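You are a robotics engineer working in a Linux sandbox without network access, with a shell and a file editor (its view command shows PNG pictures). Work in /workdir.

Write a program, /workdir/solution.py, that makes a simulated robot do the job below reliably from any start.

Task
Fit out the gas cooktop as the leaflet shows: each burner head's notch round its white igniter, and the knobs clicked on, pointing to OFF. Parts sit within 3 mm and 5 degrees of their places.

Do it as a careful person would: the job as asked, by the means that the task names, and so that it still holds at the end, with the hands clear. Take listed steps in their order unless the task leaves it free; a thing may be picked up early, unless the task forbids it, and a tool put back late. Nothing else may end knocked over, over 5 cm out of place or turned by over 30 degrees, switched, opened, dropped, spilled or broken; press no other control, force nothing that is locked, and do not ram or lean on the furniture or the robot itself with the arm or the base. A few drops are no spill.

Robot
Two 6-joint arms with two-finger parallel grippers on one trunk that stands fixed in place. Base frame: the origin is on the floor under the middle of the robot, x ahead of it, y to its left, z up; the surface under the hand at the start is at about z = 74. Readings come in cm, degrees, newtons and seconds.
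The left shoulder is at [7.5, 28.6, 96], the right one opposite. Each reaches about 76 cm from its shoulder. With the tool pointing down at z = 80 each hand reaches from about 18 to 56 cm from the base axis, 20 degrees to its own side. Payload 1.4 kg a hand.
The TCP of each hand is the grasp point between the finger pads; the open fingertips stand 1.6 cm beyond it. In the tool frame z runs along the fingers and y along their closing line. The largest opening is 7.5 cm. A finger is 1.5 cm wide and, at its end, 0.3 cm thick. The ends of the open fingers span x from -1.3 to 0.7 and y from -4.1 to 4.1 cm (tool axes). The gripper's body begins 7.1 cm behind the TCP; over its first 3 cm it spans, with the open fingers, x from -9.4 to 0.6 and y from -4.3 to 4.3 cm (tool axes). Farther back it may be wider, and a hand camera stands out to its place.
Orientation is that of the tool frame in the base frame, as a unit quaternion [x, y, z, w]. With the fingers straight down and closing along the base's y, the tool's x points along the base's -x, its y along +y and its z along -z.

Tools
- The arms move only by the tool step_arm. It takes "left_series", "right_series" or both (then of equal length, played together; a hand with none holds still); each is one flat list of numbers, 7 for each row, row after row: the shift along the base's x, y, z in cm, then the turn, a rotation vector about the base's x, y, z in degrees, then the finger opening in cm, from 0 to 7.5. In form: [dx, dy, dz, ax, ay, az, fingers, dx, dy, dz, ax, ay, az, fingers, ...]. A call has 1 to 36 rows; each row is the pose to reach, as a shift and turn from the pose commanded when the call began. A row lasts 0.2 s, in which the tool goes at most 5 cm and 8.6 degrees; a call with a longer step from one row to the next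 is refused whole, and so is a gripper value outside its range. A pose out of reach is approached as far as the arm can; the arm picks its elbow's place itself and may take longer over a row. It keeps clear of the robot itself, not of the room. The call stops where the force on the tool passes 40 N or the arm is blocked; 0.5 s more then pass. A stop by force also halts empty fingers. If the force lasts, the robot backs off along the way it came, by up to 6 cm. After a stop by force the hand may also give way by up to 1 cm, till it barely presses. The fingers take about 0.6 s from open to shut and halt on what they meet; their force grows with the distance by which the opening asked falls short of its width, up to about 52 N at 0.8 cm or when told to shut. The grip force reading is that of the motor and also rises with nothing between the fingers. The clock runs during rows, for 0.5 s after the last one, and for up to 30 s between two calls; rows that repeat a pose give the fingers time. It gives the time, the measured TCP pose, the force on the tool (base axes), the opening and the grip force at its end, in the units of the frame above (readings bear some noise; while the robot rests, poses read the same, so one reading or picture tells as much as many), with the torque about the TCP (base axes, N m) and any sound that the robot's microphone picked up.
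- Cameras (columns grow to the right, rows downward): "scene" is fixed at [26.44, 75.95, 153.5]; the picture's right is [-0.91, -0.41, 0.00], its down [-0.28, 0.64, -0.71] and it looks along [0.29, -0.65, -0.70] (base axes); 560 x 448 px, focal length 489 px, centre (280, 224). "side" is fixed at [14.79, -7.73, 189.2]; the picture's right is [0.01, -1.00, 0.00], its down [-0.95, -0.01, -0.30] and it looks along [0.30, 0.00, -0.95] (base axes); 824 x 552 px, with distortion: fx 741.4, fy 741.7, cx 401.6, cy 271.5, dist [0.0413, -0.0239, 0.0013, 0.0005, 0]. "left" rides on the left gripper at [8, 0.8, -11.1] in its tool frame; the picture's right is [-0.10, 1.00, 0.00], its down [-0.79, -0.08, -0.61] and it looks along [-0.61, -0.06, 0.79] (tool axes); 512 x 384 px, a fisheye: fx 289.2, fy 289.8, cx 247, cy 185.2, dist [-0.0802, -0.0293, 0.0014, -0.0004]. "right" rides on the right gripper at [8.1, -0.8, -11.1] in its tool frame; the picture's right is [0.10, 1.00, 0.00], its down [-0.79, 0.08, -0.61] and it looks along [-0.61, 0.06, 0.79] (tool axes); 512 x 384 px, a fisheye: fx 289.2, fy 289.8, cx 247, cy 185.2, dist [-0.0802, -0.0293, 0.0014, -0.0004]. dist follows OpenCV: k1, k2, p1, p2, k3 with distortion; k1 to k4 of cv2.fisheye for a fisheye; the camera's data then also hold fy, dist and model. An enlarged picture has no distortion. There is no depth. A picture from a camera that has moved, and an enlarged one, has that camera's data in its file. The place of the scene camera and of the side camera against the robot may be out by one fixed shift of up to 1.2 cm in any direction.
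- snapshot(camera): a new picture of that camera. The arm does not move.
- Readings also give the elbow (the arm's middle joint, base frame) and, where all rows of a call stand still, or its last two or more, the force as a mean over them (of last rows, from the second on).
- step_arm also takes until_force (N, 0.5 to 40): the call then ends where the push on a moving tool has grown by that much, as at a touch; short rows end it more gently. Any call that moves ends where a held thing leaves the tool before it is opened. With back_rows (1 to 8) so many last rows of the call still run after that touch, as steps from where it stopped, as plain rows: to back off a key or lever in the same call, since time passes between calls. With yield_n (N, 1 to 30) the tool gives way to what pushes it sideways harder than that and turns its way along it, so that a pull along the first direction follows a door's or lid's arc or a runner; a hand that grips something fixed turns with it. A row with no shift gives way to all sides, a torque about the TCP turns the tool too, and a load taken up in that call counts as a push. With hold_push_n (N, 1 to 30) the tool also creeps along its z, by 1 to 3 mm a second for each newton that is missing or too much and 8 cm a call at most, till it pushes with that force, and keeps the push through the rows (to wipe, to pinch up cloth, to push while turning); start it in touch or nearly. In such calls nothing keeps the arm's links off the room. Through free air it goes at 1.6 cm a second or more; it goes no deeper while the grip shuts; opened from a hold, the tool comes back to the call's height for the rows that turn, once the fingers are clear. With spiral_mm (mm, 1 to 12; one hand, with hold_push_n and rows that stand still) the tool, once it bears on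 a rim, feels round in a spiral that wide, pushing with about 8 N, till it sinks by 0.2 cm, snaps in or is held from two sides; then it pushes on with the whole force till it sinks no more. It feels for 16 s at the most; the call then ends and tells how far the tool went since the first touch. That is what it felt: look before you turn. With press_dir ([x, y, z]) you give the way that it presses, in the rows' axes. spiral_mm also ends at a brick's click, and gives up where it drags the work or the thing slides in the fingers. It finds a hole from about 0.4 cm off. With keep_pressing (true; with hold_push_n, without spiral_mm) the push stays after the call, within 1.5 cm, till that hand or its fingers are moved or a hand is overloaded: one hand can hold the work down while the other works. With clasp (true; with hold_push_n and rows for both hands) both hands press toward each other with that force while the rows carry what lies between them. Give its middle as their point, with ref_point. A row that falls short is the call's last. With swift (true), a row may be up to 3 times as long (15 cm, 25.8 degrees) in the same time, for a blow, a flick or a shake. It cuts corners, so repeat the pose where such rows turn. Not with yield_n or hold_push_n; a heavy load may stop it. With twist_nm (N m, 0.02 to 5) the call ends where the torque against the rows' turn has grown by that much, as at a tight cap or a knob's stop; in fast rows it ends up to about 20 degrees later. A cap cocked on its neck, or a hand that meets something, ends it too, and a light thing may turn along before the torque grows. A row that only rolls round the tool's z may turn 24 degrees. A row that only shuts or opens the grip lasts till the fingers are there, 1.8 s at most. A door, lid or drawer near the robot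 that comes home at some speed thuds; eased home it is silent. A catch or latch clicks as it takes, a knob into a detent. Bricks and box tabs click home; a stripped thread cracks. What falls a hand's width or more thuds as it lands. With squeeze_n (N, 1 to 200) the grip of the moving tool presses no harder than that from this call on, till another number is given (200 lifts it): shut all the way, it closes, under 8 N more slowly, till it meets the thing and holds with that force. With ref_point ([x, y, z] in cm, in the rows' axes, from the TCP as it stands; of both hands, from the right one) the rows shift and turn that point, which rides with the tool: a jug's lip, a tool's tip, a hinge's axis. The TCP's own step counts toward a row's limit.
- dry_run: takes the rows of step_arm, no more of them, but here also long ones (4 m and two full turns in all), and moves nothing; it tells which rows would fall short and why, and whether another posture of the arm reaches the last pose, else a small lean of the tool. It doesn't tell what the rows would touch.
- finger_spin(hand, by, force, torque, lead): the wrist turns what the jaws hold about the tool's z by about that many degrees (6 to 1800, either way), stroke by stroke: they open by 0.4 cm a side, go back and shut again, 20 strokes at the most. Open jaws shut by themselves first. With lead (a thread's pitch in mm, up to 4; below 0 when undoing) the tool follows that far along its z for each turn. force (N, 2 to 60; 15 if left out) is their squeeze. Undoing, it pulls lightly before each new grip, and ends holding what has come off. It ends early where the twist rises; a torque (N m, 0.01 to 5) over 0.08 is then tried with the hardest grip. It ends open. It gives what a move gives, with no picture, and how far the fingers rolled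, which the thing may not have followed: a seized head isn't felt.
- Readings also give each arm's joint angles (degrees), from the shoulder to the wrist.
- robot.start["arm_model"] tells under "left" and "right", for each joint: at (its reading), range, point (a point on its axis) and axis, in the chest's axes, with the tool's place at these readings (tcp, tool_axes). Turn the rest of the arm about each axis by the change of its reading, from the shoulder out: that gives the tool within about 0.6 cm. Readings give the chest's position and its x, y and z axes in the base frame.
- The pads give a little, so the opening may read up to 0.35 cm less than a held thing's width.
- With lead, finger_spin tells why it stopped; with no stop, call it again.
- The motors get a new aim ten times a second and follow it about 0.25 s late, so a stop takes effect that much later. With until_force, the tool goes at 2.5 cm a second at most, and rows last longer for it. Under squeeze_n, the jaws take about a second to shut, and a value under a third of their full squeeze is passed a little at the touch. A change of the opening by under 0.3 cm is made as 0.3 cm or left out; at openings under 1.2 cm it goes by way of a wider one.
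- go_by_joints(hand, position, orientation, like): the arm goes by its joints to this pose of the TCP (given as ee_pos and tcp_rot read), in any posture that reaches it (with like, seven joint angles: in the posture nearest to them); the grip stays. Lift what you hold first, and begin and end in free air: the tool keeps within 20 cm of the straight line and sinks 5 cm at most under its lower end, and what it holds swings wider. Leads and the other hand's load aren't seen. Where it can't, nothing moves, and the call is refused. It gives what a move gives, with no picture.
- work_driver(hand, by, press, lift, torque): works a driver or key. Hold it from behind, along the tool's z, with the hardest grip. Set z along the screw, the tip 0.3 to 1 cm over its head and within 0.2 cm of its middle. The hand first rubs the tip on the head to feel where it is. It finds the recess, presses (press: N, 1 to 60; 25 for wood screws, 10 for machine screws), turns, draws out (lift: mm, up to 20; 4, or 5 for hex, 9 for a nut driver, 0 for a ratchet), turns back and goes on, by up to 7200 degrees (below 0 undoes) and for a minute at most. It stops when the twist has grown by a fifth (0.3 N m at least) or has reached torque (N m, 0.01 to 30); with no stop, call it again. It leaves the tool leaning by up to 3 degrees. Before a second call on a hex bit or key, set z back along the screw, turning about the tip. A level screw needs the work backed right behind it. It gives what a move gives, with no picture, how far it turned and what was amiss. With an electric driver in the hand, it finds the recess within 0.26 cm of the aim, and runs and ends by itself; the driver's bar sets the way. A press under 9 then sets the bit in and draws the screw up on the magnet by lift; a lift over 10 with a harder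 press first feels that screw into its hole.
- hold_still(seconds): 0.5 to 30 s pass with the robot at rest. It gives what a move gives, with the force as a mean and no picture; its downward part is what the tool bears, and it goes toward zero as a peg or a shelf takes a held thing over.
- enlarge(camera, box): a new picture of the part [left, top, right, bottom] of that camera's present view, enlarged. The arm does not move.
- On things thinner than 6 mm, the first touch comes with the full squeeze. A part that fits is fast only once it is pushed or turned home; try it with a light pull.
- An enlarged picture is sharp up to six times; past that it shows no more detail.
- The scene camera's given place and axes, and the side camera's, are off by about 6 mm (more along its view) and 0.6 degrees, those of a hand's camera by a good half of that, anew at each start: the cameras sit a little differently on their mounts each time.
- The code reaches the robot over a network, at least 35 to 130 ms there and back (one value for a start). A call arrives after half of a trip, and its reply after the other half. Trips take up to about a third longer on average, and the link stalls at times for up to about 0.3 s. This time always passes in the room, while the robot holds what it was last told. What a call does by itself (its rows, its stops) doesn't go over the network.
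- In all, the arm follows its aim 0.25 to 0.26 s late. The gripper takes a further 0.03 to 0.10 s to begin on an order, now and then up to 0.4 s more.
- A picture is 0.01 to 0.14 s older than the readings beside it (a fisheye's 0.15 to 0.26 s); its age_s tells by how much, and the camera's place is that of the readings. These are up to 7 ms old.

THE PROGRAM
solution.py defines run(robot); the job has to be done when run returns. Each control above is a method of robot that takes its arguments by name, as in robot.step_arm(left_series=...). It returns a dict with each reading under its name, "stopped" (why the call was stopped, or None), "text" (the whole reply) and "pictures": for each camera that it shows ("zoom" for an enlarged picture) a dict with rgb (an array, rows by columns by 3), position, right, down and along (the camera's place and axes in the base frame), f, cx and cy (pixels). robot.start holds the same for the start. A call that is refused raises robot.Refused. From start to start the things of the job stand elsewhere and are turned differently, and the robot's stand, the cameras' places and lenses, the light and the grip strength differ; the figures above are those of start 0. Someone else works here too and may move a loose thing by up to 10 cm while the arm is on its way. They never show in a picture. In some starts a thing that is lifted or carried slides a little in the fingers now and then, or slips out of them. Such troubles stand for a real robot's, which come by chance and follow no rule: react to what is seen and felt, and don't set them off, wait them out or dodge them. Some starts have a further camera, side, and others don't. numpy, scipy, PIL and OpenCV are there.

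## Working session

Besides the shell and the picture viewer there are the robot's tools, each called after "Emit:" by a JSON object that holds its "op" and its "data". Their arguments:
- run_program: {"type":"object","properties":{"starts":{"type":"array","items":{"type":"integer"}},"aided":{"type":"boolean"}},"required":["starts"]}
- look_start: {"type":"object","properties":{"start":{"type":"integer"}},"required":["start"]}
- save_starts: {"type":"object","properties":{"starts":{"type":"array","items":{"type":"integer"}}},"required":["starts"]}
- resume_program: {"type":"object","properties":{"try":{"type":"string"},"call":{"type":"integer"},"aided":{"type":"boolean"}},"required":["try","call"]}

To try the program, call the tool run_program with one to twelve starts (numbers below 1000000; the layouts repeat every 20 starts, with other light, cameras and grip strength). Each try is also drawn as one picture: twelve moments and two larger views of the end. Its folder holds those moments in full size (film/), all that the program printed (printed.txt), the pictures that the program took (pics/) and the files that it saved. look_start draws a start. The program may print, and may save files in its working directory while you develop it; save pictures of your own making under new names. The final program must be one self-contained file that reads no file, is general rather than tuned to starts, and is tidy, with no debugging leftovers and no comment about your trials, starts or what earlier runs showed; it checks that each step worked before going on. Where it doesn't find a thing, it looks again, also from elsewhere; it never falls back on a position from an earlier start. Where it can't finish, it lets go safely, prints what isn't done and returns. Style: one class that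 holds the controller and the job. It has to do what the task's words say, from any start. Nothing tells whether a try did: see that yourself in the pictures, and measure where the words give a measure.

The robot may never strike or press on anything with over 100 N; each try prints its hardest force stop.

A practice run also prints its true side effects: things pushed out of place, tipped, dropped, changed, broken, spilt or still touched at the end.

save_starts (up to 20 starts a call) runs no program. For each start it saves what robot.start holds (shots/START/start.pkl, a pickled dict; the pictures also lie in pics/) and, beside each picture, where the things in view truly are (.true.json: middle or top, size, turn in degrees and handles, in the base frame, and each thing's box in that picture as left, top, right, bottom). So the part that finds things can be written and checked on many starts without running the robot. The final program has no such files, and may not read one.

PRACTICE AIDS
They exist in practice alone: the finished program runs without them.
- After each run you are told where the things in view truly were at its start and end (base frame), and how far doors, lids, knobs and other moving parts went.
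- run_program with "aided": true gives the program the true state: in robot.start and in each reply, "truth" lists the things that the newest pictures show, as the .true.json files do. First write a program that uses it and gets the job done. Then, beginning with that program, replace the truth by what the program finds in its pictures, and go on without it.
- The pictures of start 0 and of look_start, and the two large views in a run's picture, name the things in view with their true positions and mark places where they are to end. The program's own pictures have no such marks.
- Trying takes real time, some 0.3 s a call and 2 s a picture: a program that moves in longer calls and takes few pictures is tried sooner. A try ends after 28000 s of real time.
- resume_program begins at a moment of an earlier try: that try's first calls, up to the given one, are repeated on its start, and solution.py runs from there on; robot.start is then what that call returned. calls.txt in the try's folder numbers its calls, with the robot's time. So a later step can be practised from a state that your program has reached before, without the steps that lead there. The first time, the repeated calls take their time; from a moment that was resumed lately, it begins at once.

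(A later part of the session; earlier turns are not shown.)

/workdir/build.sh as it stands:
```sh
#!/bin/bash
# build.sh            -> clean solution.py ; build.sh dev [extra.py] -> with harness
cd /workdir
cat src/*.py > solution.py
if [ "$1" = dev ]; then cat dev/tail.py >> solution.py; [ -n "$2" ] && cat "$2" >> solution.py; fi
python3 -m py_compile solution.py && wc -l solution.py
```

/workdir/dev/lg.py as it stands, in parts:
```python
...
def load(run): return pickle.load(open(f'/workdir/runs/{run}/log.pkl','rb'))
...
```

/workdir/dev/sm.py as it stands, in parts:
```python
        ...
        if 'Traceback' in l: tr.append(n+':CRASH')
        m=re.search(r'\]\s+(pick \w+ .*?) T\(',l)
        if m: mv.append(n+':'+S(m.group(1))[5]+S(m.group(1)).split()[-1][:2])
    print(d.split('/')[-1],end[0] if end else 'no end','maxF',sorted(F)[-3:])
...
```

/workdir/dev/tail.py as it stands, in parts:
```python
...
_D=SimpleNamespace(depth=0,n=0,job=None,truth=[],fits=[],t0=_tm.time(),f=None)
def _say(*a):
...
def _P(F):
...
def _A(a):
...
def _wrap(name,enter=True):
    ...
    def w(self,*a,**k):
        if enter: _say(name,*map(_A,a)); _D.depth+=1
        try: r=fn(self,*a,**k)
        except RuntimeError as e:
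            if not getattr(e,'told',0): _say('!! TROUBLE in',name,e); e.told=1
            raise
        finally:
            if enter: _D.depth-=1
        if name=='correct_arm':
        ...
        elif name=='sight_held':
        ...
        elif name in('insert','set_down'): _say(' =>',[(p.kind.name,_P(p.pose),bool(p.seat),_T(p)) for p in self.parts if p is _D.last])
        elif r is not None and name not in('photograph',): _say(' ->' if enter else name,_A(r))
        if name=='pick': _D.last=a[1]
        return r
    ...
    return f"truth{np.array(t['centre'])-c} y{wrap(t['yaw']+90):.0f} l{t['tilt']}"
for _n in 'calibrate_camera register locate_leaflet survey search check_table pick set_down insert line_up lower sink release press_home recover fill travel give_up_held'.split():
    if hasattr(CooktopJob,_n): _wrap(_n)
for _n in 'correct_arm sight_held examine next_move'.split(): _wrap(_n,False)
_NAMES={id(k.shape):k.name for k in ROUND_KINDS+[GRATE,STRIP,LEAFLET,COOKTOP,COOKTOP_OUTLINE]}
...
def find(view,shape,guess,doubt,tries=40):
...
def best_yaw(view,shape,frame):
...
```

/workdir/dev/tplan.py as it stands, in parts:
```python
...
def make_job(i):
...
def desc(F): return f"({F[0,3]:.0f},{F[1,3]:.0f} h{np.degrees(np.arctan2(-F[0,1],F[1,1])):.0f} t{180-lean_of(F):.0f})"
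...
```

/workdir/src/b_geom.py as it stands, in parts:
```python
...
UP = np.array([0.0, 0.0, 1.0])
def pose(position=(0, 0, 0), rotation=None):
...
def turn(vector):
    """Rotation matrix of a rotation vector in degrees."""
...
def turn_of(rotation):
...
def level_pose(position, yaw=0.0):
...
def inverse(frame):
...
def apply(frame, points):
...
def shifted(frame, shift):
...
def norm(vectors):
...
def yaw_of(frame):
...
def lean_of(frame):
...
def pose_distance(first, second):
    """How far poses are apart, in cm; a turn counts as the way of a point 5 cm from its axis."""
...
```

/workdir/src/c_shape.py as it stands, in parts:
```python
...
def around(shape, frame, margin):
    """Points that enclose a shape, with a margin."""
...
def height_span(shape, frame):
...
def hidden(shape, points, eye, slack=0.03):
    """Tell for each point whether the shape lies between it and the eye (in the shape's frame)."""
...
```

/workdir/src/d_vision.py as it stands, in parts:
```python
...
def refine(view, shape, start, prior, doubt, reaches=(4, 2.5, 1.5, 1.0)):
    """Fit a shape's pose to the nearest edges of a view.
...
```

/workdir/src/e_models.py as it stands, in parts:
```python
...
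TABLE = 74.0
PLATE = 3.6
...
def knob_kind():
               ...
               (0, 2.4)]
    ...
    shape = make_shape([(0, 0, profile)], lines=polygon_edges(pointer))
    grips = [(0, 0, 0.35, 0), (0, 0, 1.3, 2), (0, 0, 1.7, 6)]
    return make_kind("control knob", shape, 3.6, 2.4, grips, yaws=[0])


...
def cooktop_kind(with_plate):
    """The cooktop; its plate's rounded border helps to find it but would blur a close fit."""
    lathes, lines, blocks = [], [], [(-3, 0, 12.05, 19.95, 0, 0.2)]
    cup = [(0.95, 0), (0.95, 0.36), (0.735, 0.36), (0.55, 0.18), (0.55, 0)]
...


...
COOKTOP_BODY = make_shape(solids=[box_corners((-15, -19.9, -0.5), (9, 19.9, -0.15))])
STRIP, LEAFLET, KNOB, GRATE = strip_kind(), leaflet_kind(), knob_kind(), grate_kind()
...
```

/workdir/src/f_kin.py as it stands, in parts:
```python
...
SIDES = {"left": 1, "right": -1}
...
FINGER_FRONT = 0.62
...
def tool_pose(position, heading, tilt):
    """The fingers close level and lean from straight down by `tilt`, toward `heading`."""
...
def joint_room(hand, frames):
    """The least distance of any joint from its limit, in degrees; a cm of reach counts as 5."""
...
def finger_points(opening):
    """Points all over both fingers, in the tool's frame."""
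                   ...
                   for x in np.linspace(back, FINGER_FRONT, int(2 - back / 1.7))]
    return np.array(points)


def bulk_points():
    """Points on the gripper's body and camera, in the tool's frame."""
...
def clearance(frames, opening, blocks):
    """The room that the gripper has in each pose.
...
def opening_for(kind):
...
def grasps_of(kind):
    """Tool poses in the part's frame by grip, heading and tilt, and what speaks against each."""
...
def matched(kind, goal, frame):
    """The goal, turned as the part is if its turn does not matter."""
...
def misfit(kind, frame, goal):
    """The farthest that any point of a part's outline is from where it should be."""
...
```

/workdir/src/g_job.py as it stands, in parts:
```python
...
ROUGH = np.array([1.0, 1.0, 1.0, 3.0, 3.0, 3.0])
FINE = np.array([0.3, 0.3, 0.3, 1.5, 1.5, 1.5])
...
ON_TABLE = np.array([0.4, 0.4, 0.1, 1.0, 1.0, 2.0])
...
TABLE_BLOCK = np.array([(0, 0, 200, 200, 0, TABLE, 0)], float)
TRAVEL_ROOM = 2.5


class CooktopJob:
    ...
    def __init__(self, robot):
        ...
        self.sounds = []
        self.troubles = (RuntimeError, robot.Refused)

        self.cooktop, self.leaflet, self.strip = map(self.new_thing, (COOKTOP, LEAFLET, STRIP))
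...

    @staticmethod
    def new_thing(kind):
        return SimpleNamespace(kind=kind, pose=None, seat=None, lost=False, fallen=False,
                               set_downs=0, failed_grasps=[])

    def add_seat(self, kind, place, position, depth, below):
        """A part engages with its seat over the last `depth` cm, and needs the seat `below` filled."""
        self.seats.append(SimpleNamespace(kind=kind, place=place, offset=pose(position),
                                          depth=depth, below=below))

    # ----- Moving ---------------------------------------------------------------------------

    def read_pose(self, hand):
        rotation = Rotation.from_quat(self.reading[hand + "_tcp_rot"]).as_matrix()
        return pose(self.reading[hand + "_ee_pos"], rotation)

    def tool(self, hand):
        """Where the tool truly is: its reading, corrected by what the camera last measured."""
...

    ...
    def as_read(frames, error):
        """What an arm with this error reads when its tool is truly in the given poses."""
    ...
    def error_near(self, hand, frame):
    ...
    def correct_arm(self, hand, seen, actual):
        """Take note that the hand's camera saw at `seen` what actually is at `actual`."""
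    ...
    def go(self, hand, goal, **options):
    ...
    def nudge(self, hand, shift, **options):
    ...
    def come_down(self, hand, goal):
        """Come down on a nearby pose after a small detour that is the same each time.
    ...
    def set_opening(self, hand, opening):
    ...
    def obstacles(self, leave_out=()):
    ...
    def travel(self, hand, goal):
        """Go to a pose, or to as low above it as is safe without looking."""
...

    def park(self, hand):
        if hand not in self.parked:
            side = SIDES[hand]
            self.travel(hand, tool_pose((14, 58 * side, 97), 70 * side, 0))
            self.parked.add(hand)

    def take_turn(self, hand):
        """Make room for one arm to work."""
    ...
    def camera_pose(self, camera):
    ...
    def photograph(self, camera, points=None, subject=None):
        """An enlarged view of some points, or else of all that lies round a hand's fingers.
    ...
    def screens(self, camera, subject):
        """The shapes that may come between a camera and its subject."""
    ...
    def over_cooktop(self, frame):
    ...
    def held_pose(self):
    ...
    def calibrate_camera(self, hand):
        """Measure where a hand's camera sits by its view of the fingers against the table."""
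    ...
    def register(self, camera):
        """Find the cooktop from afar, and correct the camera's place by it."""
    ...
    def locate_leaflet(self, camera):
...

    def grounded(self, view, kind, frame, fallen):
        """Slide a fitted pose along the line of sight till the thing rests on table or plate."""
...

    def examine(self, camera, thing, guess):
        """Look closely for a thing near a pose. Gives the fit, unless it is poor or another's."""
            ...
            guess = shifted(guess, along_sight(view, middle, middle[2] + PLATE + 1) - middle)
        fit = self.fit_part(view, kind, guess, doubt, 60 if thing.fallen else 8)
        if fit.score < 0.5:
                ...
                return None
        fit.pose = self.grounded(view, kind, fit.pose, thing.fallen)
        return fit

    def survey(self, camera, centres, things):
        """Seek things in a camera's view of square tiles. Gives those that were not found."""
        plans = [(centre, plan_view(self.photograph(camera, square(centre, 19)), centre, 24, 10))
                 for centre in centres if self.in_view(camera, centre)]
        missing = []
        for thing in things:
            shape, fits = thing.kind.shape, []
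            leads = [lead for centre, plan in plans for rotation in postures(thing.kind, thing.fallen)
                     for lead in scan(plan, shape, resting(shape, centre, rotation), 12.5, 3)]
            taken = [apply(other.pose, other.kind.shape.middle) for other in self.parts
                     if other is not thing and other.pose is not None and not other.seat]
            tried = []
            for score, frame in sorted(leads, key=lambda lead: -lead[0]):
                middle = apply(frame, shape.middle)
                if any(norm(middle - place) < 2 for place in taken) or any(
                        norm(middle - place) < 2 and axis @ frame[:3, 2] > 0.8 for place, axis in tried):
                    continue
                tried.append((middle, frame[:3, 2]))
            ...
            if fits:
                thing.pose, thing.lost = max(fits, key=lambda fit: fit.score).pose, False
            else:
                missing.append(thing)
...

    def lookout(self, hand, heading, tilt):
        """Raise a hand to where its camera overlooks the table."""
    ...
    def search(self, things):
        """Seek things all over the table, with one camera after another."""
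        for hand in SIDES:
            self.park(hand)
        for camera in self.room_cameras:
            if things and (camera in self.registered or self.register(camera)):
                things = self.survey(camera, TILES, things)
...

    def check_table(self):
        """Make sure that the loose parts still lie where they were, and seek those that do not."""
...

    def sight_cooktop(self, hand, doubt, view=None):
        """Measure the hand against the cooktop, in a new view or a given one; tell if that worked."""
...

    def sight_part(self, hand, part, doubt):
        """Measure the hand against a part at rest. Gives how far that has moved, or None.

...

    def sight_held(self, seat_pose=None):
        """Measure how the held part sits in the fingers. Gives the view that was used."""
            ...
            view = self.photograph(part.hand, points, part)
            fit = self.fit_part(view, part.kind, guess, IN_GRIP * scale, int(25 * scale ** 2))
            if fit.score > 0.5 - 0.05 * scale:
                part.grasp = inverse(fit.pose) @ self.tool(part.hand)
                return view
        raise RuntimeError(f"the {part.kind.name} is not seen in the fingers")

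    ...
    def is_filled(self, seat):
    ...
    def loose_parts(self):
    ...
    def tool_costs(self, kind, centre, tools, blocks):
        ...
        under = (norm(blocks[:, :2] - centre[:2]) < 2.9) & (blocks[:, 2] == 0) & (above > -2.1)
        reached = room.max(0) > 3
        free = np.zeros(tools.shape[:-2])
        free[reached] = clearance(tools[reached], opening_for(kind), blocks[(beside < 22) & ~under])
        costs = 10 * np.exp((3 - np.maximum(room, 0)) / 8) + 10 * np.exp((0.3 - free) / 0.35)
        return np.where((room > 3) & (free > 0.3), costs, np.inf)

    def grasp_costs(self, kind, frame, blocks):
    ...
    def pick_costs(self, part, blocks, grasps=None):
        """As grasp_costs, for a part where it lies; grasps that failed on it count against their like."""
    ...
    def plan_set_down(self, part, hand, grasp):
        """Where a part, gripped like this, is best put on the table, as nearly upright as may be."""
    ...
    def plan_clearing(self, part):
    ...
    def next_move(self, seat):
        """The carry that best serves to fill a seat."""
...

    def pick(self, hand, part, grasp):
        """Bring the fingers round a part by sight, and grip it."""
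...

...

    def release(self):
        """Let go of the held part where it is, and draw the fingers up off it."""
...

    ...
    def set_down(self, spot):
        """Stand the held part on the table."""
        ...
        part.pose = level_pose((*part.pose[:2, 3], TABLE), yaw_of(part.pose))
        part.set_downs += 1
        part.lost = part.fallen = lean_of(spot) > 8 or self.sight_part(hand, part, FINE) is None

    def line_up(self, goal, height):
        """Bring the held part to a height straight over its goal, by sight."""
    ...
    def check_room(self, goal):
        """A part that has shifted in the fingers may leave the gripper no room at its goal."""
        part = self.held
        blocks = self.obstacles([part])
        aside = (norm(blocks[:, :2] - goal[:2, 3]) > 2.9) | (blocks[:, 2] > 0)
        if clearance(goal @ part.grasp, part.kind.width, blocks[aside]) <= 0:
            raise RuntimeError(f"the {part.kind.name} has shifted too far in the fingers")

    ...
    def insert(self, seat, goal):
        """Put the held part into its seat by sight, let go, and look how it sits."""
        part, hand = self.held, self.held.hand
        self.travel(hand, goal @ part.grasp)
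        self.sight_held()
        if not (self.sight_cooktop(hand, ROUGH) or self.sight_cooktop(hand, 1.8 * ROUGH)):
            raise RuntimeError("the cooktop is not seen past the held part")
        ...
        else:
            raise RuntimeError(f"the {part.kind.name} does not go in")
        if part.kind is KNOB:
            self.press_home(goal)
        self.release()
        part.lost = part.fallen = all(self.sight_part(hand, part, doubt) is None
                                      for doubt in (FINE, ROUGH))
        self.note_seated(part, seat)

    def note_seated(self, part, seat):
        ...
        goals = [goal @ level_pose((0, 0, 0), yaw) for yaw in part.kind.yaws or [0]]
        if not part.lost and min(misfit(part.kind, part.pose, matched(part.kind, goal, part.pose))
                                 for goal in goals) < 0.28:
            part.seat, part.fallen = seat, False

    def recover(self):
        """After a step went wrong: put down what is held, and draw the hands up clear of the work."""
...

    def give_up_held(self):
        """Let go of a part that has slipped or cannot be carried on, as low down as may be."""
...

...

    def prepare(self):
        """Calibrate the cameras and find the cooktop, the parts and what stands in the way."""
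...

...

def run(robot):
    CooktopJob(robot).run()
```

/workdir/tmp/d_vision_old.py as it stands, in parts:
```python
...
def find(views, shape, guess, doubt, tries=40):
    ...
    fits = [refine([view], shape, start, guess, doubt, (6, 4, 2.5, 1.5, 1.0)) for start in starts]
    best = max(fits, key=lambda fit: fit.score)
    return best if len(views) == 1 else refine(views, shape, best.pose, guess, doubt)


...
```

```bash
cd /workdir; cp -r src tmp/src_013; python3 - <<'E'
import re
p='src/g_job.py'; s=open(p).read()
def rep(a,b,cnt=1):
    global s
    assert s.count(a)>=1,a
    assert cnt!=1 or s.count(a)==1,(s.count(a),a)
    s=s.replace(a,b)
def block(start,end,new):
    global s
    i=s.index(start); j=s.index(end,i); s=s[:i]+new+s[j:]

rep('''        return SimpleNamespace(kind=kind, pose=None, seat=None, lost=False, fallen=False,
                               set_downs=0, failed_grasps=[])
''','''        """`trust` is the evidence for a thing's turn; `lost` and `fallen` say how to seek it."""
        return SimpleNamespace(kind=kind, pose=None, trust=0.0, seat=None, lost=False, fallen=False,
                               set_downs=0, failed_grasps=[])
''')
rep('''    def park(self, hand):
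        if hand not in self.parked:
            side = SIDES[hand]
            self.travel(hand, tool_pose((14, 58 * side, 97), 70 * side, 0))
            self.parked.add(hand)
''','''    def park(self, *hands):
        for hand in hands:
            if hand not in self.parked:
                self.travel(hand, tool_pose((14, 58 * SIDES[hand], 97), 70 * SIDES[hand], 0))
                self.parked.add(hand)
''')
block('''    @staticmethod
    def fit_part(''','''    def grounded(''','''    @staticmethod
    def fit_part(view, kind, guess, doubt, tries, trust=0.0):
        """Fit a part. A notch or pointer is sought all round it, and weighed against earlier looks."""
        doubt = doubt * [1, 1, 1, 1, 1, 1 if kind.yaws else 0.001]
        fit = find(view, kind.shape, guess, doubt, tries)
        fit.trust = trust if kind.yaws == [0] else np.inf
        if kind.yaws == [0] and fit.score > 0.3:
            frame, evidence = best_yaw(view, kind.shape, fit.pose)
            change = yaw_of(inverse(guess) @ frame)
            agrees = abs(change) < 15
            if evidence > (3 if agrees else np.clip(trust, 3, TRUSTED)):
                prior = guess @ level_pose((0, 0, 0), change)
                fit = refine(view, kind.shape, frame, prior, doubt, (2.5, 1.5, 1.0))
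                fit.trust = evidence + trust * agrees
        return fit

''')
rep('''TRAVEL_ROOM = 2.5
''','''TRAVEL_ROOM = 2.5
TRUSTED = 8.0
''')
rep('''    def examine(self, camera, thing, guess):''','''    def examine(self, camera, thing, guess, trust=0.0):''')
rep('''doubt, 60 if thing.fallen else 8)''','''doubt, 60 if thing.fallen else 8, trust)''')
rep('''        fit.pose = self.grounded(view, kind, fit.pose, thing.fallen)
        return fit
''','''        fit.pose = self.grounded(view, kind, fit.pose, thing.fallen)
        return None if self.is_taken(thing, fit.pose) else fit

    def is_taken(self, thing, frame):
        """Tell whether another part is known to be in a place; a part may lie on a seated one."""
        middle = apply(frame, thing.kind.shape.middle)
        return any(norm(middle - apply(other.pose, other.kind.shape.middle)) < 2
                   for other in self.parts if other is not thing and other.pose is not None
                   and not other.lost and (other.kind is thing.kind or not other.seat))
''')
rep('''            taken = [apply(other.pose, other.kind.shape.middle) for other in self.parts
                     if other is not thing and other.pose is not None and not other.seat]
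''','')
rep('''                if any(norm(middle - place) < 2 for place in taken) or any(
                        norm(middle - place) < 2 and axis @ frame[:3, 2] > 0.8 for place, axis in tried):
''','''                if self.is_taken(thing, frame) or any(
                        norm(middle - place) < 2 and axis @ frame[:3, 2] > 0.8 for place, axis in tried):
''')
rep('''                thing.pose, thing.lost = max(fits, key=lambda fit: fit.score).pose, False
''','''                best = max(fits, key=lambda fit: fit.score)
                thing.pose, thing.trust, thing.lost = best.pose, best.trust, False
''')
rep('''        for hand in SIDES:
            self.park(hand)
        for camera in self.room_cameras:
            if things and''','''        self.park(*SIDES)
        for camera in self.room_cameras:
            if things and''')
block('''    def check_table(self):''','''    def sight_cooktop(''','''    def overseers(self):
        return [camera for camera in self.room_cameras if camera in self.registered]

    def unconfirmed(self, parts):
        """Those parts that no room camera sees where they are thought to be."""
        for camera in self.overseers():
            known = [part for part in parts if not part.lost]
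            if known:
                view = self.photograph(camera, np.vstack([around(part.kind.shape, part.pose, 2)
                                                          for part in known]))
            for part in known:
                view.screens = self.screens(camera, part)
                if refine(view, part.kind.shape, part.pose, part.pose, ON_TABLE).score > 0.45:
                    parts = [other for other in parts if other is not part]
        return parts

    def check_table(self):
        """Make sure that the loose parts still lie where they were, and seek those that do not."""
        doubtful = self.unconfirmed(self.loose_parts())
        if doubtful and self.parked != set(SIDES):
            self.park(*SIDES)
            doubtful = self.unconfirmed(doubtful)
        for part in doubtful:
            place = [(*part.pose[:2, 3], TABLE)]
            if all(self.survey(camera, place, [part]) for camera in self.overseers()) and part.lost:
                part.pose = None
        missing = [part for part in self.parts if part.pose is None]
        if missing:
            self.search(missing)
        for part, camera in itertools.product(self.loose_parts(), self.overseers()[::-1]):
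            if part.trust < TRUSTED and not part.fallen:
                fit = self.examine(camera, part, part.pose, part.trust)
                if fit and fit.trust > part.trust:
                    part.pose, part.trust = fit.pose, fit.trust

    def check_seats(self):
        """With the hands clear, make sure that the topmost parts still sit in their seats."""
        self.park(*SIDES)
        covered = [seat.below for seat in self.seats if self.is_filled(seat) and seat.kind is not GRATE]
        topmost = [part for part in self.parts
                   if part.seat and all(part.seat is not seat for seat in covered)]
        for part in topmost if self.overseers() else ():
            if self.unconfirmed([part]):
                part.seat, part.lost, part.fallen = None, True, True

''')
block('''    def sight_part(''','''    def sight_held(''','''    def behind_plate(self, hand, part):
        """Tell whether the cooktop hides most of a part from a hand's camera."""
        back = inverse(self.cooktop.pose)
        return hidden(COOKTOP_BODY, apply(back @ part.pose, part.kind.shape.points),
                      apply(back, self.camera_pose(hand)[:3, 3])).mean() > 0.5

    def sight_part(self, hand, part, doubt, limit=1.0):
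        """Measure the hand against a part at rest; tell if it is seen within `limit` of its place.

        A part on the cooktop is itself measured against the cooktop.
        """
        kind, before = part.kind, part.pose
        on_cooktop = self.over_cooktop(before)
        view = self.photograph(hand, around(kind.shape, before, 2.2 if on_cooktop
                                            else 0.3 + 2.5 * doubt[0]), part)
        fit = self.fit_part(view, kind, before, doubt, 100 if doubt[0] > 0.5 else 20, part.trust)
        if fit.score < 0.45 or (norm((fit.pose - before)[:2, 3]) > limit and not on_cooktop):
            return False
        part.pose, part.trust, in_tool = fit.pose, fit.trust, inverse(self.tool(hand)) @ fit.pose
        if on_cooktop and (self.sight_cooktop(hand, FINE, view) or self.sight_cooktop(hand, ROUGH)):
            part.pose = self.tool(hand) @ in_tool
        else:
            part.pose = before @ level_pose((0, 0, 0), yaw_of(inverse(before) @ fit.pose))
            self.correct_arm(hand, fit.pose, part.pose)
        return True

''')
rep('''IN_GRIP * scale, int(25 * scale ** 2))
            if fit.score > 0.5 - 0.05 * scale:
                part.grasp = inverse(fit.pose) @ self.tool(part.hand)
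''','''IN_GRIP * scale, int(25 * scale ** 2), part.trust)
            if fit.score > 0.5 - 0.05 * scale:
                part.grasp, part.trust = inverse(fit.pose) @ self.tool(part.hand), fit.trust
''')
rep('''        reached = room.max(0) > 3
''','''        reached = room.max(0) > -2
''')
rep('''        costs = 10 * np.exp((3 - np.maximum(room, 0)) / 8) + 10 * np.exp((0.3 - free) / 0.35)
        return np.where((room > 3) & (free > 0.3), costs, np.inf)
''','''        costs = 10 * np.exp((3 - np.maximum(room, -2)) / 8) + 10 * np.exp((0.3 - free) / 0.35)
        costs += 15 * ((room < 3) | (free < 0.3))
        return np.where((room > -2) & (free > 0.15), costs, np.inf)
''')
block('''    def pick(self, hand, part, grasp):''','''    def release(self):''','''    def aim(self, hand, part, doubts, limit=1.0):
        """Measure the hand against the part that it is to take, or else against the cooktop."""
        before = part.pose
        if self.behind_plate(hand, part):
            if not any(self.sight_cooktop(hand, doubt) for doubt in doubts) and doubts[0] is ROUGH:
                raise RuntimeError(f"nothing near the {part.kind.name} can be seen")
        elif not any(self.sight_part(hand, part, doubt, limit) for doubt in doubts):
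            part.lost = True
            raise RuntimeError(f"the {part.kind.name} is not where it was")
        if norm(turn_of(inverse(before)[:3, :3] @ part.pose[:3, :3])) > 15:
            raise RuntimeError(f"the {part.kind.name} is turned otherwise than it seemed")

    def approach(self, hand, part, grasp):
        """Bring the open fingers over a part, and take a first look at it from there."""
        self.take_turn(hand)
        self.set_opening(hand, opening_for(part.kind))
        part.failed_grasps.append((hand, part.pose @ grasp))
        self.travel(hand, part.pose @ grasp)
        self.aim(hand, part, (ROUGH, 1.8 * ROUGH), 1.5 + len(part.failed_grasps))

    def pick(self, hand, part, grasp):
        """Bring the fingers down round a part by sight, and grip it."""
        for _ in range(3):
            tips = apply(part.pose @ grasp, finger_points(0))[:, 2].min()
            over = UP * (height_span(part.kind.shape, part.pose)[1] + 0.7 - tips)
            self.come_down(hand, shifted(part.pose @ grasp, over))
            self.aim(hand, part, (FINE, ROUGH))
            if pose_distance(self.tool(hand), shifted(part.pose @ grasp, over)) < 0.35:
                break
        self.go(hand, part.pose @ grasp, until_force=15)
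        self.aim(hand, part, (FINE, ROUGH))
        for _ in range(2):
            miss = (part.pose @ grasp - self.tool(hand))[:3, 3]
            if abs(miss[2]) > 0.12 or norm(miss) > 0.25:
                self.nudge(hand, miss)
        if pose_distance(self.tool(hand), part.pose @ grasp) > 0.7:
            raise RuntimeError(f"the fingers do not get round the {part.kind.name}")
        part.hand, part.grasp = hand, inverse(part.pose) @ self.tool(hand)
        self.held = part
        self.set_opening(hand, 0.0)
        self.check_grip()
        if not self.behind_plate(hand, part):
            self.sight_held()

    def check_grip(self):
        part = self.held
        if not -0.7 < self.reading[part.hand + "_gripper_width"] - part.kind.width < 0.3:
            raise RuntimeError(f"the {part.kind.name} is not in the fingers")

''')
rep('''        part.set_downs += 1
        part.lost = part.fallen = lean_of(spot) > 8 or self.sight_part(hand, part, FINE) is None
''','''        part.set_downs += 1
        part.failed_grasps.clear()
        part.lost = part.fallen = lean_of(spot) > 8 or not self.sight_part(hand, part, FINE)
''')
rep('''        """A part that has shifted in the fingers may leave the gripper no room at its goal."""
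        part = self.held
        blocks = self.obstacles([part])
        aside = (norm(blocks[:, :2] - goal[:2, 3]) > 2.9) | (blocks[:, 2] > 0)
        if clearance(goal @ part.grasp, part.kind.width, blocks[aside]) <= 0:
''','''        """A part that has shifted in the fingers may leave arm or gripper no room at its goal."""
        part, tool = self.held, goal @ self.held.grasp
        blocks = self.obstacles([part])
        aside = (norm(blocks[:, :2] - goal[:2, 3]) > 2.9) | (blocks[:, 2] > 0)
        if (clearance(tool, part.kind.width, blocks[aside]) <= 0
                or joint_room(part.hand, self.as_read(tool, self.error_near(part.hand, tool))) < -8):
''')
rep('''        self.travel(hand, goal @ part.grasp)
        self.sight_held()
        if not (self''','''        self.check_room(matched(part.kind, goal, goal))
        self.travel(hand, goal @ part.grasp)
        self.sight_held()
        if part.trust < 3:
            raise RuntimeError(f"it is not seen how the {part.kind.name} is turned")
        if not (self'''.replace("matched(part.kind, goal, goal)","goal"))
rep('''        else:
            raise RuntimeError(f"the {part.kind.name} does not go in")
''','''        else:
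            part.trust = 0.0
            raise RuntimeError(f"the {part.kind.name} does not go in")
''')
rep('''        part.lost = part.fallen = all(self.sight_part(hand, part, doubt) is None
                                      for doubt in (FINE, ROUGH))
''','''        part.lost = part.fallen = not any(self.sight_part(hand, part, doubt) for doubt in (FINE, ROUGH))
''')
block('''    def recover(self):''','''    def give_up_held(''','''    def put_aside(self):
        part = self.held
        self.check_grip()
        part.pose = self.held_pose()
        move = self.plan_set_down(part, part.hand, part.grasp)
        if np.isfinite(move.cost):
            self.set_down(move.goal)

    def recover(self):
        """After a step went wrong: put down what is held, and draw the hands up clear of the work."""
        for step in (self.put_aside, self.give_up_held):
            if self.held:
                self.attempt(step)
        for hand in SIDES:
            if hand not in self.parked:
                self.attempt(self.back_off, hand)

''')
block('''    def prepare(self):''','''def run(robot):''','''    def attempt(self, step, *arguments):
        """Run a step and tell whether it went through."""
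        try:
            step(*arguments)
        except (RuntimeError, ValueError, self.robot.Refused) as trouble:
            print("Trouble:", trouble)
            return False
        return True

    def insist(self, step, *arguments):
        """Run a step, and again after recovering if it fails. Tells whether it went through."""
        for _ in range(3):
            if self.attempt(step, *arguments):
                return True
            self.recover()
        return False

    def prepare(self):
        """Calibrate the cameras and find the cooktop, the parts and what stands in the way."""
        for hand in SIDES:
            self.calibrate_camera(hand)
            self.park(hand)
        for camera in self.room_cameras:
            if self.register(camera) and self.leaflet.pose is None:
                self.locate_leaflet(camera)
        for hand in SIDES:
            for heading, tilt in ((-35, 45), (-25, 30), (-45, 55)):
                self.lookout(hand, heading, tilt)
                if self.register(hand):
                    if self.leaflet.pose is None:
                        self.locate_leaflet(hand)
                    break
        if self.cooktop.pose is None:
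            raise RuntimeError("the cooktop was not found")
        if self.leaflet.pose is None:
            self.leaflet.pose = self.cooktop.pose @ pose((10, 0, -PLATE))
        self.search([thing for thing in (self.strip, *self.parts) if thing.pose is None])

    def carry(self, seat):
        """Make the carry that best serves to fill a seat."""
        self.check_table()
        move = self.next_move(seat)
        if move is None:
            raise RuntimeError(f"no {seat.kind.name} is within reach for {seat.place}")
        self.approach(move.hand, move.part, move.grasp)
        self.note_seated(move.part, seat)
        if not move.part.seat:
            self.pick(move.hand, move.part, move.grasp)
            if move.final:
                self.insert(seat, move.goal)
            else:
                self.set_down(move.goal)

    def fill(self, seat):
        for _ in range(10):
            if self.is_filled(seat):
                return
            if not self.attempt(self.carry, seat):
                self.recover()

    def run(self):
        for _ in range(2 if self.insist(self.prepare) else 0):
            for seat in self.seats:
                if seat.below is None or self.is_filled(seat.below):
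                    self.fill(seat)
            self.insist(self.check_seats)
            if all(part.seat for part in self.parts):
                return
        self.insist(self.park, *SIDES)
        for seat in self.seats:
            if not self.is_filled(seat):
                print(f"Not done: {seat.place} has no {seat.kind.name}.")


''')
rep('''        self.troubles = (RuntimeError, robot.Refused)
''','')
rep('''        if not part.lost and min(misfit(part.kind, part.pose, matched(part.kind, goal, part.pose))
                                 for goal in goals) < 0.28:
            part.seat, part.fallen = seat, False
''','''        miss = min(misfit(part.kind, part.pose, matched(part.kind, goal, part.pose)) for goal in goals)
        if part.kind is seat.kind and not part.lost and miss < 0.28:
            part.seat, part.fallen = seat, False
''')
open(p,'w').write(s)
p='src/e_models.py'; s=open(p).read()
rep('''grips = [(0, 0, 0.35, 0), (0, 0, 1.3, 2), (0, 0, 1.7, 6)]''','''grips = [(0, 0, 0.35, 0), (0, 0, 1.3, 2), (0, 0, 1.7, 6), (0.35, 0, 1.6, 8)]''')
open(p,'w').write(s)
p='dev/tail.py'; s=open(p).read()
rep("'calibrate_camera register locate_leaflet survey search check_table pick","'calibrate_camera register locate_leaflet survey search check_table check_seats approach pick")
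rep("if name=='pick': _D.last=a[1]","if name=='approach': _D.last=a[1]")
rep('''for _n in 'correct_arm sight_held examine next_move'.split(): _wrap(_n,False)''','''for _n in 'correct_arm sight_held examine next_move unconfirmed carry'.split(): _wrap(_n,False)''')
rep('''        except RuntimeError as e:
            if not getattr(e,'told',0): _say('!! TROUBLE in',name,e); e.told=1''','''        except Exception as e:
            if not getattr(e,'told',0): _say('!! TROUBLE in',name,e,'' if type(e) is RuntimeError else _tb.format_exc()); e.told=1''')
rep("        elif r is not None and name not in('photograph',)","        elif name=='unconfirmed':\n            if r: _say('unconfirmed',[(p.kind.name,_P(p.pose),p.lost) for p in r])\n        elif r is not None and name not in('photograph',)")
open(p,'w').write(s)
p='dev/sm.py'; s=open(p).read()
rep(r'''(pick \w+ .*?) T\(',l)''',r'''(?:pick|approach)( \w+ .*?) T\(',l) if 'approach' in l or d[-30:].split('/')[-1]<'014' else None''')
rep("S(m.group(1))[5]","S(m.group(1))[1]")
open(p,'w').write(s)
E
./build.sh dev; (for g in "0 1 2 3 4" "5 6 7 8 9" "10 11 12 13 14" "15 16 17 18 19"; do python3 dev/tplan.py $g > "tmp/plan_${g// /_}.txt" 2>&1 & done; wait); cat tmp/plan_0* tmp/plan_5* tmp/plan_10* tmp/plan_15*; nproc
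```

```text
1921 solution.py
0 [63. -2.] 20s lH:l10t15z2>(40,24) lH:l2t45z2 sH:l9t20z2>(40,0) sH:r1t40z2 lR:r12t20z2>(40,-6) lR:l2t45z2 sR:r2t40z2 lC:r11t15z2>(40,-18) lC:l2t45z2 sC:r2t45z2 bG:l6t60z6 bG:r8t65z6 cK:l2t30z2 cK:l2t35z2
1 [63. -3.] 38s lH:l11t25z2>(40,18) lH:l2t45z2 sH:l10t15z2>(40,12) sH:r1t40z2 lR:r9t50z2 sR:r2t40z2 lC:r9t50z2 sC:r2t40z2 bG:l7t60z6 bG:r6t60z6 cK:l10t25z2>(44,24) cK:l1t30z2 cK:l12t40z2>(40,0) cK:r1t25z2
2 [57.  3.] 15s lH:l7t30z2 sH:l7t50z2 lR:l1t30z2 sR:r1t35z2 lC:r7t50z2 sC:r1t35z2 cK:l20t40z3>(36,12) bG:l1t35z6 bG:r5t60z6 cK:l1t15z2 cK:l1t25z2
3 [57. 13.] 8s lH:l3t40z2 sH:l1t35z2 lR:l4t45z2 sR:l1t40z2 lC:r10t35z2>(36,6) lC:l0t25z2 sC:r2t45z2 bG:l4t55z6 bG:r2t45z6 cK:l4t25z3 cK:l1t15z2
4 [59.  3.] 8s lH:l10t15z2>(36,24) lH:l1t35z2 sH:l10t15z2>(32,18) sH:r1t35z2 lR:r9t50z2 sR:r2t40z2 lC:r9t50z2 sC:r1t40z2 bG:l4t60z6 bG:r4t60z6 cK:l1t20z2 cK:l6t20z2
5 [63.  3.] 27s lH:l17t30z2>(40,12) lH:l1t40z2 sH:r2t45z2 lR:r12t20z2>(40,0) lR:l2t40z2 sR:r3t45z2 lC:r11t15z2>(36,-18) lC:l2t40z2 sC:r2t45z2 bG:l7t60z6 bG:r5t60z6 cK:l1t25z2 cK:l10t50z2
6 [56. -3.] 15s lH:l10t30z2>(36,24) lH:l1t35z2 sH:r3t35z2 lR:l1t35z2 sR:r1t30z2 lC:r3t45z2 sC:r1t30z2 bG:l1t35z6 bG:r2t50z6 cK:l1t20z2 cK:l3t45z2
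7 [58. -2.] 13s lH:l6t35z2 sH:r3t40z2 lR:l1t35z2 sR:r1t30z2 lC:r3t45z2 sC:r1t35z2 bG:l2t45z6 bG:r3t50z6 cK:l1t20z2 cK:l3t35z3
8 [58. -6.] 20s lH:l2t40z2 sH:l9t15z2>(36,6) sH:r1t30z2 lR:r3t45z2 sR:r1t30z2 lC:r2t45z2 sC:r1t30z2 bG:l4t55z6 bG:r8t65z6 cK:l10t30z2>(36,6) cK:l1t30z2 cK:r1t20z2
9 [58. -8.] 6s lH:l1t40z2 sH:r2t45z2 lR:l2t40z2 sR:r1t30z2 lC:r2t45z2 sC:r1t30z2 bG:l4t55z6 bG:r14t65z6 cK:r1t20z2 control knob: IMPOSSIBLE
10 [58.  3.] 31s lH:l9t0z2>(32,18) lH:l1t30z2 sH:l10t15z2>(36,12) sH:r1t35z2 lR:l1t30z2 sR:r1t35z2 lC:r7t50z2 sC:r1t35z2 bG:l2t45z6 bG:r1t35z6 cK:l1t15z2 cK:l9t15z2>(36,6) cK:r1t25z2
11 [58. -1.] 15s lH:l1t35z2 sH:l10t20z2>(36,6) sH:r1t35z2 lR:l2t40z2 sR:r1t35z2 lC:r4t50z2 sC:r1t35z2 bG:l10t50z6 bG:r13t50z2 cK:l1t25z2 cK:l1t30z2
12 [57.  2.] 13s lH:l9t25z2>(56,30) lH:l1t30z2 sH:l6t50z2 lR:l1t30z2 sR:r1t35z2 lC:r5t50z2 sC:r1t35z2 bG:l3t55z6 bG:r3t55z6 cK:l1t30z2 cK:r2t20z2
13 [58.  9.] 13s lH:l1t30z2 sH:l11t15z2>(36,12) sH:r1t40z2 lR:l1t30z2 sR:r2t40z2 lC:r10t30z2>(36,-6) lC:l1t30z2 sC:r2t40z2 bG:l4t60z6 bG:r6t60z6 cK:l4t15z3 cK:l1t20z2
14 [58. -7.] 15s lH:l2t40z2 sH:r1t30z2 lR:r2t45z2 sR:r1t30z2 lC:r2t45z2 sC:r1t30z2 bG:l3t50z6 bG:r14t50z2 cK:l4t0z2 cK:l11t40z2>(36,0) cK:r1t20z2
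15 [63. -8.] 11s lH:l3t45z2 sH:r1t40z2 lR:r5t50z2 sR:r2t40z2 lC:l3t45z2 sC:r1t40z2 bG:l5t55z6 bG:r13t50z2 cK:l2t35z2 cK:l3t45z2
16 [56. -6.] 13s lH:l1t35z2 sH:l9t20z2>(36,6) sH:r0t25z2 lR:r2t45z2 sR:r1t30z2 lC:r2t45z2 sC:r1t40z2 bG:l3t55z6 bG:r3t55z6 cK:l1t25z2 cK:r2t35z2
17 [57.  9.] 17s lH:l0t30z2 sH:l1t40z2 lR:l1t30z2 sR:r2t40z2 lC:r11t40z2>(36,0) lC:l1t30z2 sC:r2t40z2 bG:l1t40z6 bG:r2t40z6 cK:l1t15z2 cK:l1t20z2
18 [58.  2.] 14s lH:l2t35z2 sH:l10t15z2>(36,18) sH:r1t40z2 lR:r7t50z2 sR:r1t35z2 lC:r6t50z2 sC:r1t35z2 bG:l2t45z6 bG:r6t60z6 cK:l1t15z2 cK:r1t20z2
19 [58. -6.] 15s lH:r9t15z2>(36,-6) lH:l1t40z2 sH:l10t30z2>(36,6) sH:r1t30z2 lR:r2t45z2 sR:r1t30z2 lC:l2t45z2 sC:r1t30z2 bG:l1t40z6 bG:r3t50z6 cK:l1t25z2 cK:r1t25z2
2
```

```bash
cd /workdir; cat > dev/t9.py <<'E'
exec(open('/workdir/dev/tplan.py').read().split("if __name__")[0])
j=make_job(9); s=pickle.load(open('/workdir/runs/013_start9/state.pkl','rb'))
j.cooktop.pose,j.leaflet.pose=s['cooktop'],s['leaflet']
p=[q for q in j.parts if q.kind is KNOB and q.pose[0,3]>60][0]
for err in (np.eye(4),pose((0.36,-0.7,-0.3),turn([-3.5,0.8,1.4])),pose((0.8,-0.7,-0.8),turn([-0.7,3,-1.4])),pose((-0.5,0,-0.3),turn([0,-2,0]))):
  j.known_errors['right']=[(np.eye(4),err)]
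  for dx in (-0.15,0,0.15):
    p.pose=level_pose(s['parts'][-1][:3,3]+[dx,0,0],yaw_of(s['parts'][-1]))
    c=j.pick_costs(p,j.obstacles([p])); i=np.unravel_index(np.argmin(c),c.shape)
    print(err[:3,3],dx,round(c[i],1),np.isfinite(c).sum(),KNOB.grips[i[1]],desc(p.pose@grasps_of(KNOB)[0][i[1:]]))
E
python3 dev/t9.py
```

```text
[0. 0. 0.] -0.15 inf 0 (0, 0, 0.35, 0) (69,-10 h-79 t0)
[0. 0. 0.] 0 inf 0 (0, 0, 0.35, 0) (69,-10 h-79 t0)
[0. 0. 0.] 0.15 inf 0 (0, 0, 0.35, 0) (69,-10 h-79 t0)
[ 0.36 -0.7  -0.3 ] -0.15 inf 0 (0, 0, 0.35, 0) (69,-10 h-79 t0)
[ 0.36 -0.7  -0.3 ] 0 51.8 1 (0.35, 0, 1.6, 8) (69,-10 h1 t40)
[ 0.36 -0.7  -0.3 ] 0.15 48.7 1 (0.35, 0, 1.6, 8) (69,-10 h1 t40)
[ 0.8 -0.7 -0.8] -0.15 inf 0 (0, 0, 0.35, 0) (69,-10 h-79 t0)
[ 0.8 -0.7 -0.8] 0 45.0 1 (0.35, 0, 1.6, 8) (69,-10 h1 t40)
[ 0.8 -0.7 -0.8] 0.15 26.3 1 (0.35, 0, 1.6, 8) (69,-10 h1 t40)
[-0.5  0.  -0.3] -0.15 inf 0 (0, 0, 0.35, 0) (69,-10 h-79 t0)
[-0.5  0.  -0.3] 0 inf 0 (0, 0, 0.35, 0) (69,-10 h-79 t0)
[-0.5  0.  -0.3] 0.15 inf 0 (0, 0, 0.35, 0) (69,-10 h-79 t0)
```

```bash
cd /workdir; python3 - <<'E'
def rep(a,b):
    global s
    assert s.count(a)==1,(s.count(a),a)
    s=s.replace(a,b)
p='src/e_models.py'; s=open(p).read()
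rep('''grips = [(0, 0, 0.35, 0), (0, 0, 1.3, 2), (0, 0, 1.7, 6), (0.35, 0, 1.6, 8)]''','''grips = [(0, 0, 0.35, 0), (0, 0, 1.3, 2), (0.15, 0, 1.65, 6), (0.3, 0, 1.75, 12), (0.35, 0, 1.9, 24)]''')
rep('''[], [], [(-3, 0, 12.05, 19.95, 0, 0.2)]''','''[], [], [(-3, 0, 12.05, 19.95, 0, 0), (-3, 0, 11.5, 19.4, 0, 0.2)]''')
open(p,'w').write(s)
p='src/f_kin.py'; s=open(p).read()
rep('''    return np.array(points)


def bulk''','''    points += [(FINGER_FRONT, side * opening / 2, z) for side in (1, -1) for z in (-0.35, -0.7, -1.4, -1.8)]
    return np.array(points)


def bulk''')
open(p,'w').write(s)
E
python3 dev/t9.py
cat > dev/x2.py <<'E'
def DEV(job):
    job.prepare()
    for k in range(3):
        far=[p for p in job.parts if p.kind is KNOB and p.pose[0,3]>64]
        if not far: break
        def step():
            job.check_table()
            m=job.plan_clearing(far[0]); _say('MOVE',_A(m))
            job.approach(m.hand,m.part,m.grasp); job.pick(m.hand,m.part,m.grasp); job.set_down(m.goal)
        if not job.attempt(step): job.recover()
    job.park(*SIDES)
E
./build.sh dev dev/x2.py
```

```text
[0. 0. 0.] -0.15 inf 0 (0, 0, 0.35, 0) (69,-10 h-79 t0)
[0. 0. 0.] 0 71.0 1 (0.35, 0, 1.9, 24) (69,-10 h11 t40)
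[0. 0. 0.] 0.15 inf 0 (0, 0, 0.35, 0) (69,-10 h-79 t0)
[ 0.36 -0.7  -0.3 ] -0.15 53.8 2 (0.3, 0, 1.75, 12) (68,-10 h1 t40)
[ 0.36 -0.7  -0.3 ] 0 48.4 4 (0.15, 0, 1.65, 6) (68,-10 h1 t40)
[ 0.36 -0.7  -0.3 ] 0.15 47.7 4 (0.15, 0, 1.65, 6) (68,-10 h1 t40)
[ 0.8 -0.7 -0.8] -0.15 39.8 3 (0.35, 0, 1.9, 24) (68,-10 h1 t40)
[ 0.8 -0.7 -0.8] 0 29.0 5 (0.3, 0, 1.75, 12) (68,-10 h1 t40)
[ 0.8 -0.7 -0.8] 0.15 27.0 6 (0.3, 0, 1.75, 12) (69,-10 h1 t40)
[-0.5  0.  -0.3] -0.15 inf 0 (0, 0, 0.35, 0) (69,-10 h-79 t0)
[-0.5  0.  -0.3] 0 inf 0 (0, 0, 0.35, 0) (69,-10 h-79 t0)
[-0.5  0.  -0.3] 0.15 inf 0 (0, 0, 0.35, 0) (69,-10 h-79 t0)
1933 solution.py
```

Emit:
{"op": "run_program", "data": {"starts": [9,2,29], "aided": true}}

```text
start 9: the program ran to its end; ended at 99 s after 83 calls; force stops 0; side effects: none; picture: runs/015_start9/film.png
truly, at the start (base frame, cm): large burner head middle [34.7, 0.4, 75.2], turned -126.0 degrees; large flame ring middle [27.9, -11.6, 74.7], turned -60.0 degrees; large burner cap middle [53.1, -38.2, 74.7], turned -111.0 degrees; burner grate middle [70.0, 32.3, 76.9], turned -38.0 degrees; small burner head middle [35.1, 24.2, 75.2], turned -15.0 degrees; small flame ring middle [46.3, -55.4, 74.7], turned -143.0 degrees; small burner cap middle [39.6, -44.1, 74.7], turned -162.0 degrees; burner grate middle [75.0, -49.7, 76.9], turned -155.0 degrees; control knob middle [68.2, -9.7, 75.2], turned -169.0 degrees; control knob middle [32.9, 9.1, 75.2], turned -93.0 degrees
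truly, at the end (base frame, cm): large burner head middle [34.7, 0.4, 75.2], turned -126.0 degrees; large flame ring middle [27.9, -11.6, 74.7], turned -60.0 degrees; large burner cap middle [53.1, -38.2, 74.7], turned -111.0 degrees; burner grate middle [70.0, 32.3, 76.9], turned -38.0 degrees; small burner head middle [35.1, 24.2, 75.2], turned -15.0 degrees; small flame ring middle [46.3, -55.4, 74.7], turned -143.0 degrees; small burner cap middle [39.6, -44.1, 74.7], turned -162.0 degrees; burner grate middle [75.0, -49.7, 76.9], turned -155.0 degrees; control knob middle [68.4, -9.7, 75.2], turned -168.0 degrees; control knob middle [32.9, 9.1, 75.2], turned -93.0 degrees
Trouble: the control knob is not in the fingers
Trouble: the control knob is not in the fingers
py", line 1749, in attempt
    step(*arguments)
    ~~~~^^^^^^^^^^^^
  File "solution.py", line 1931, in step
    job.approach(m.hand,m.part,m.grasp); job.pick(m.hand,m.part,m.grasp); job.set_down(m.goal)
                 ^^^^^^
AttributeError: 'types.SimpleNamespace' object has no attribute 'hand'

start 2: the program ran to its end; ended at 95 s after 74 calls; force stops 0; side effects: none; picture: runs/015_start2/film.png
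truly, at the start (base frame, cm): large burner head middle [35.1, 22.7, 75.2], turned 69.0 degrees; large flame ring middle [34.1, 5.8, 74.7], turned -45.0 degrees; large burner cap middle [30.6, -35.0, 74.7], turned 9.0 degrees; burner grate middle [65.0, 34.7, 76.9], turned 96.0 degrees; small burner head middle [32.0, 41.1, 75.2], turned 80.0 degrees; small flame ring middle [63.1, -28.6, 74.7], turned 81.0 degrees; small burner cap middle [30.4, -15.7, 74.7], turned -138.0 degrees; burner grate middle [77.9, -31.8, 76.9], turned -6.0 degrees; control knob middle [68.9, 18.8, 75.2], turned -155.0 degrees; control knob middle [34.8, 30.7, 75.2], turned -88.0 degrees
truly, at the end (base frame, cm): large burner head middle [35.1, 22.7, 75.2], turned 69.0 degrees; large flame ring middle [34.1, 5.8, 74.7], turned -45.0 degrees; large burner cap middle [30.6, -35.0, 74.7], turned 9.0 degrees; burner grate middle [65.0, 34.7, 76.9], turned 96.0 degrees; small burner head middle [32.0, 41.1, 75.2], turned 80.0 degrees; small flame ring middle [63.1, -28.6, 74.7], turned 81.0 degrees; small burner cap middle [30.4, -15.7, 74.7], turned -138.0 degrees; burner grate middle [77.9, -31.8, 76.9], turned -6.0 degrees; control knob middle [53.1, 29.9, 75.2], turned -133.0 degrees; control knob middle [34.8, 30.7, 75.2], turned -88.0 degrees

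start 29: the program ran to its end; ended at 121 s after 89 calls; force stops 0; side effects: none; picture: runs/015_start29/film.png
truly, at the start (base frame, cm): large burner head middle [34.7, 0.4, 75.2], turned -126.0 degrees; large flame ring middle [27.9, -11.6, 74.7], turned -60.0 degrees; large burner cap middle [53.1, -38.2, 74.7], turned -111.0 degrees; burner grate middle [70.0, 32.3, 76.9], turned -38.0 degrees; small burner head middle [35.1, 24.2, 75.2], turned -15.0 degrees; small flame ring middle [46.3, -55.4, 74.7], turned -143.0 degrees; small burner cap middle [39.6, -44.1, 74.7], turned -162.0 degrees; burner grate middle [75.0, -49.7, 76.9], turned -155.0 degrees; control knob middle [68.2, -9.7, 75.2], turned -169.0 degrees; control knob middle [32.9, 9.1, 75.2], turned -93.0 degrees
truly, at the end (base frame, cm): large burner head middle [34.7, 0.4, 75.2], turned -126.0 degrees; large flame ring middle [27.9, -11.6, 74.7], turned -60.0 degrees; large burner cap middle [53.1, -38.2, 74.7], turned -111.0 degrees; burner grate middle [70.0, 32.3, 76.9], turned -38.0 degrees; small burner head middle [35.1, 24.2, 75.2], turned -15.0 degrees; small flame ring middle [46.3, -55.4, 74.7], turned -143.0 degrees; small burner cap middle [39.6, -44.1, 74.7], turned -162.0 degrees; burner grate middle [75.0, -49.7, 76.9], turned -155.0 degrees; control knob middle [37.4, -7.1, 75.8], turned -102.0 degrees; control knob middle [32.9, 9.1, 75.2], turned -93.0 degrees
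Trouble: the control knob is not seen in the fingers
Trouble: the control knob is not seen in the fingers
```

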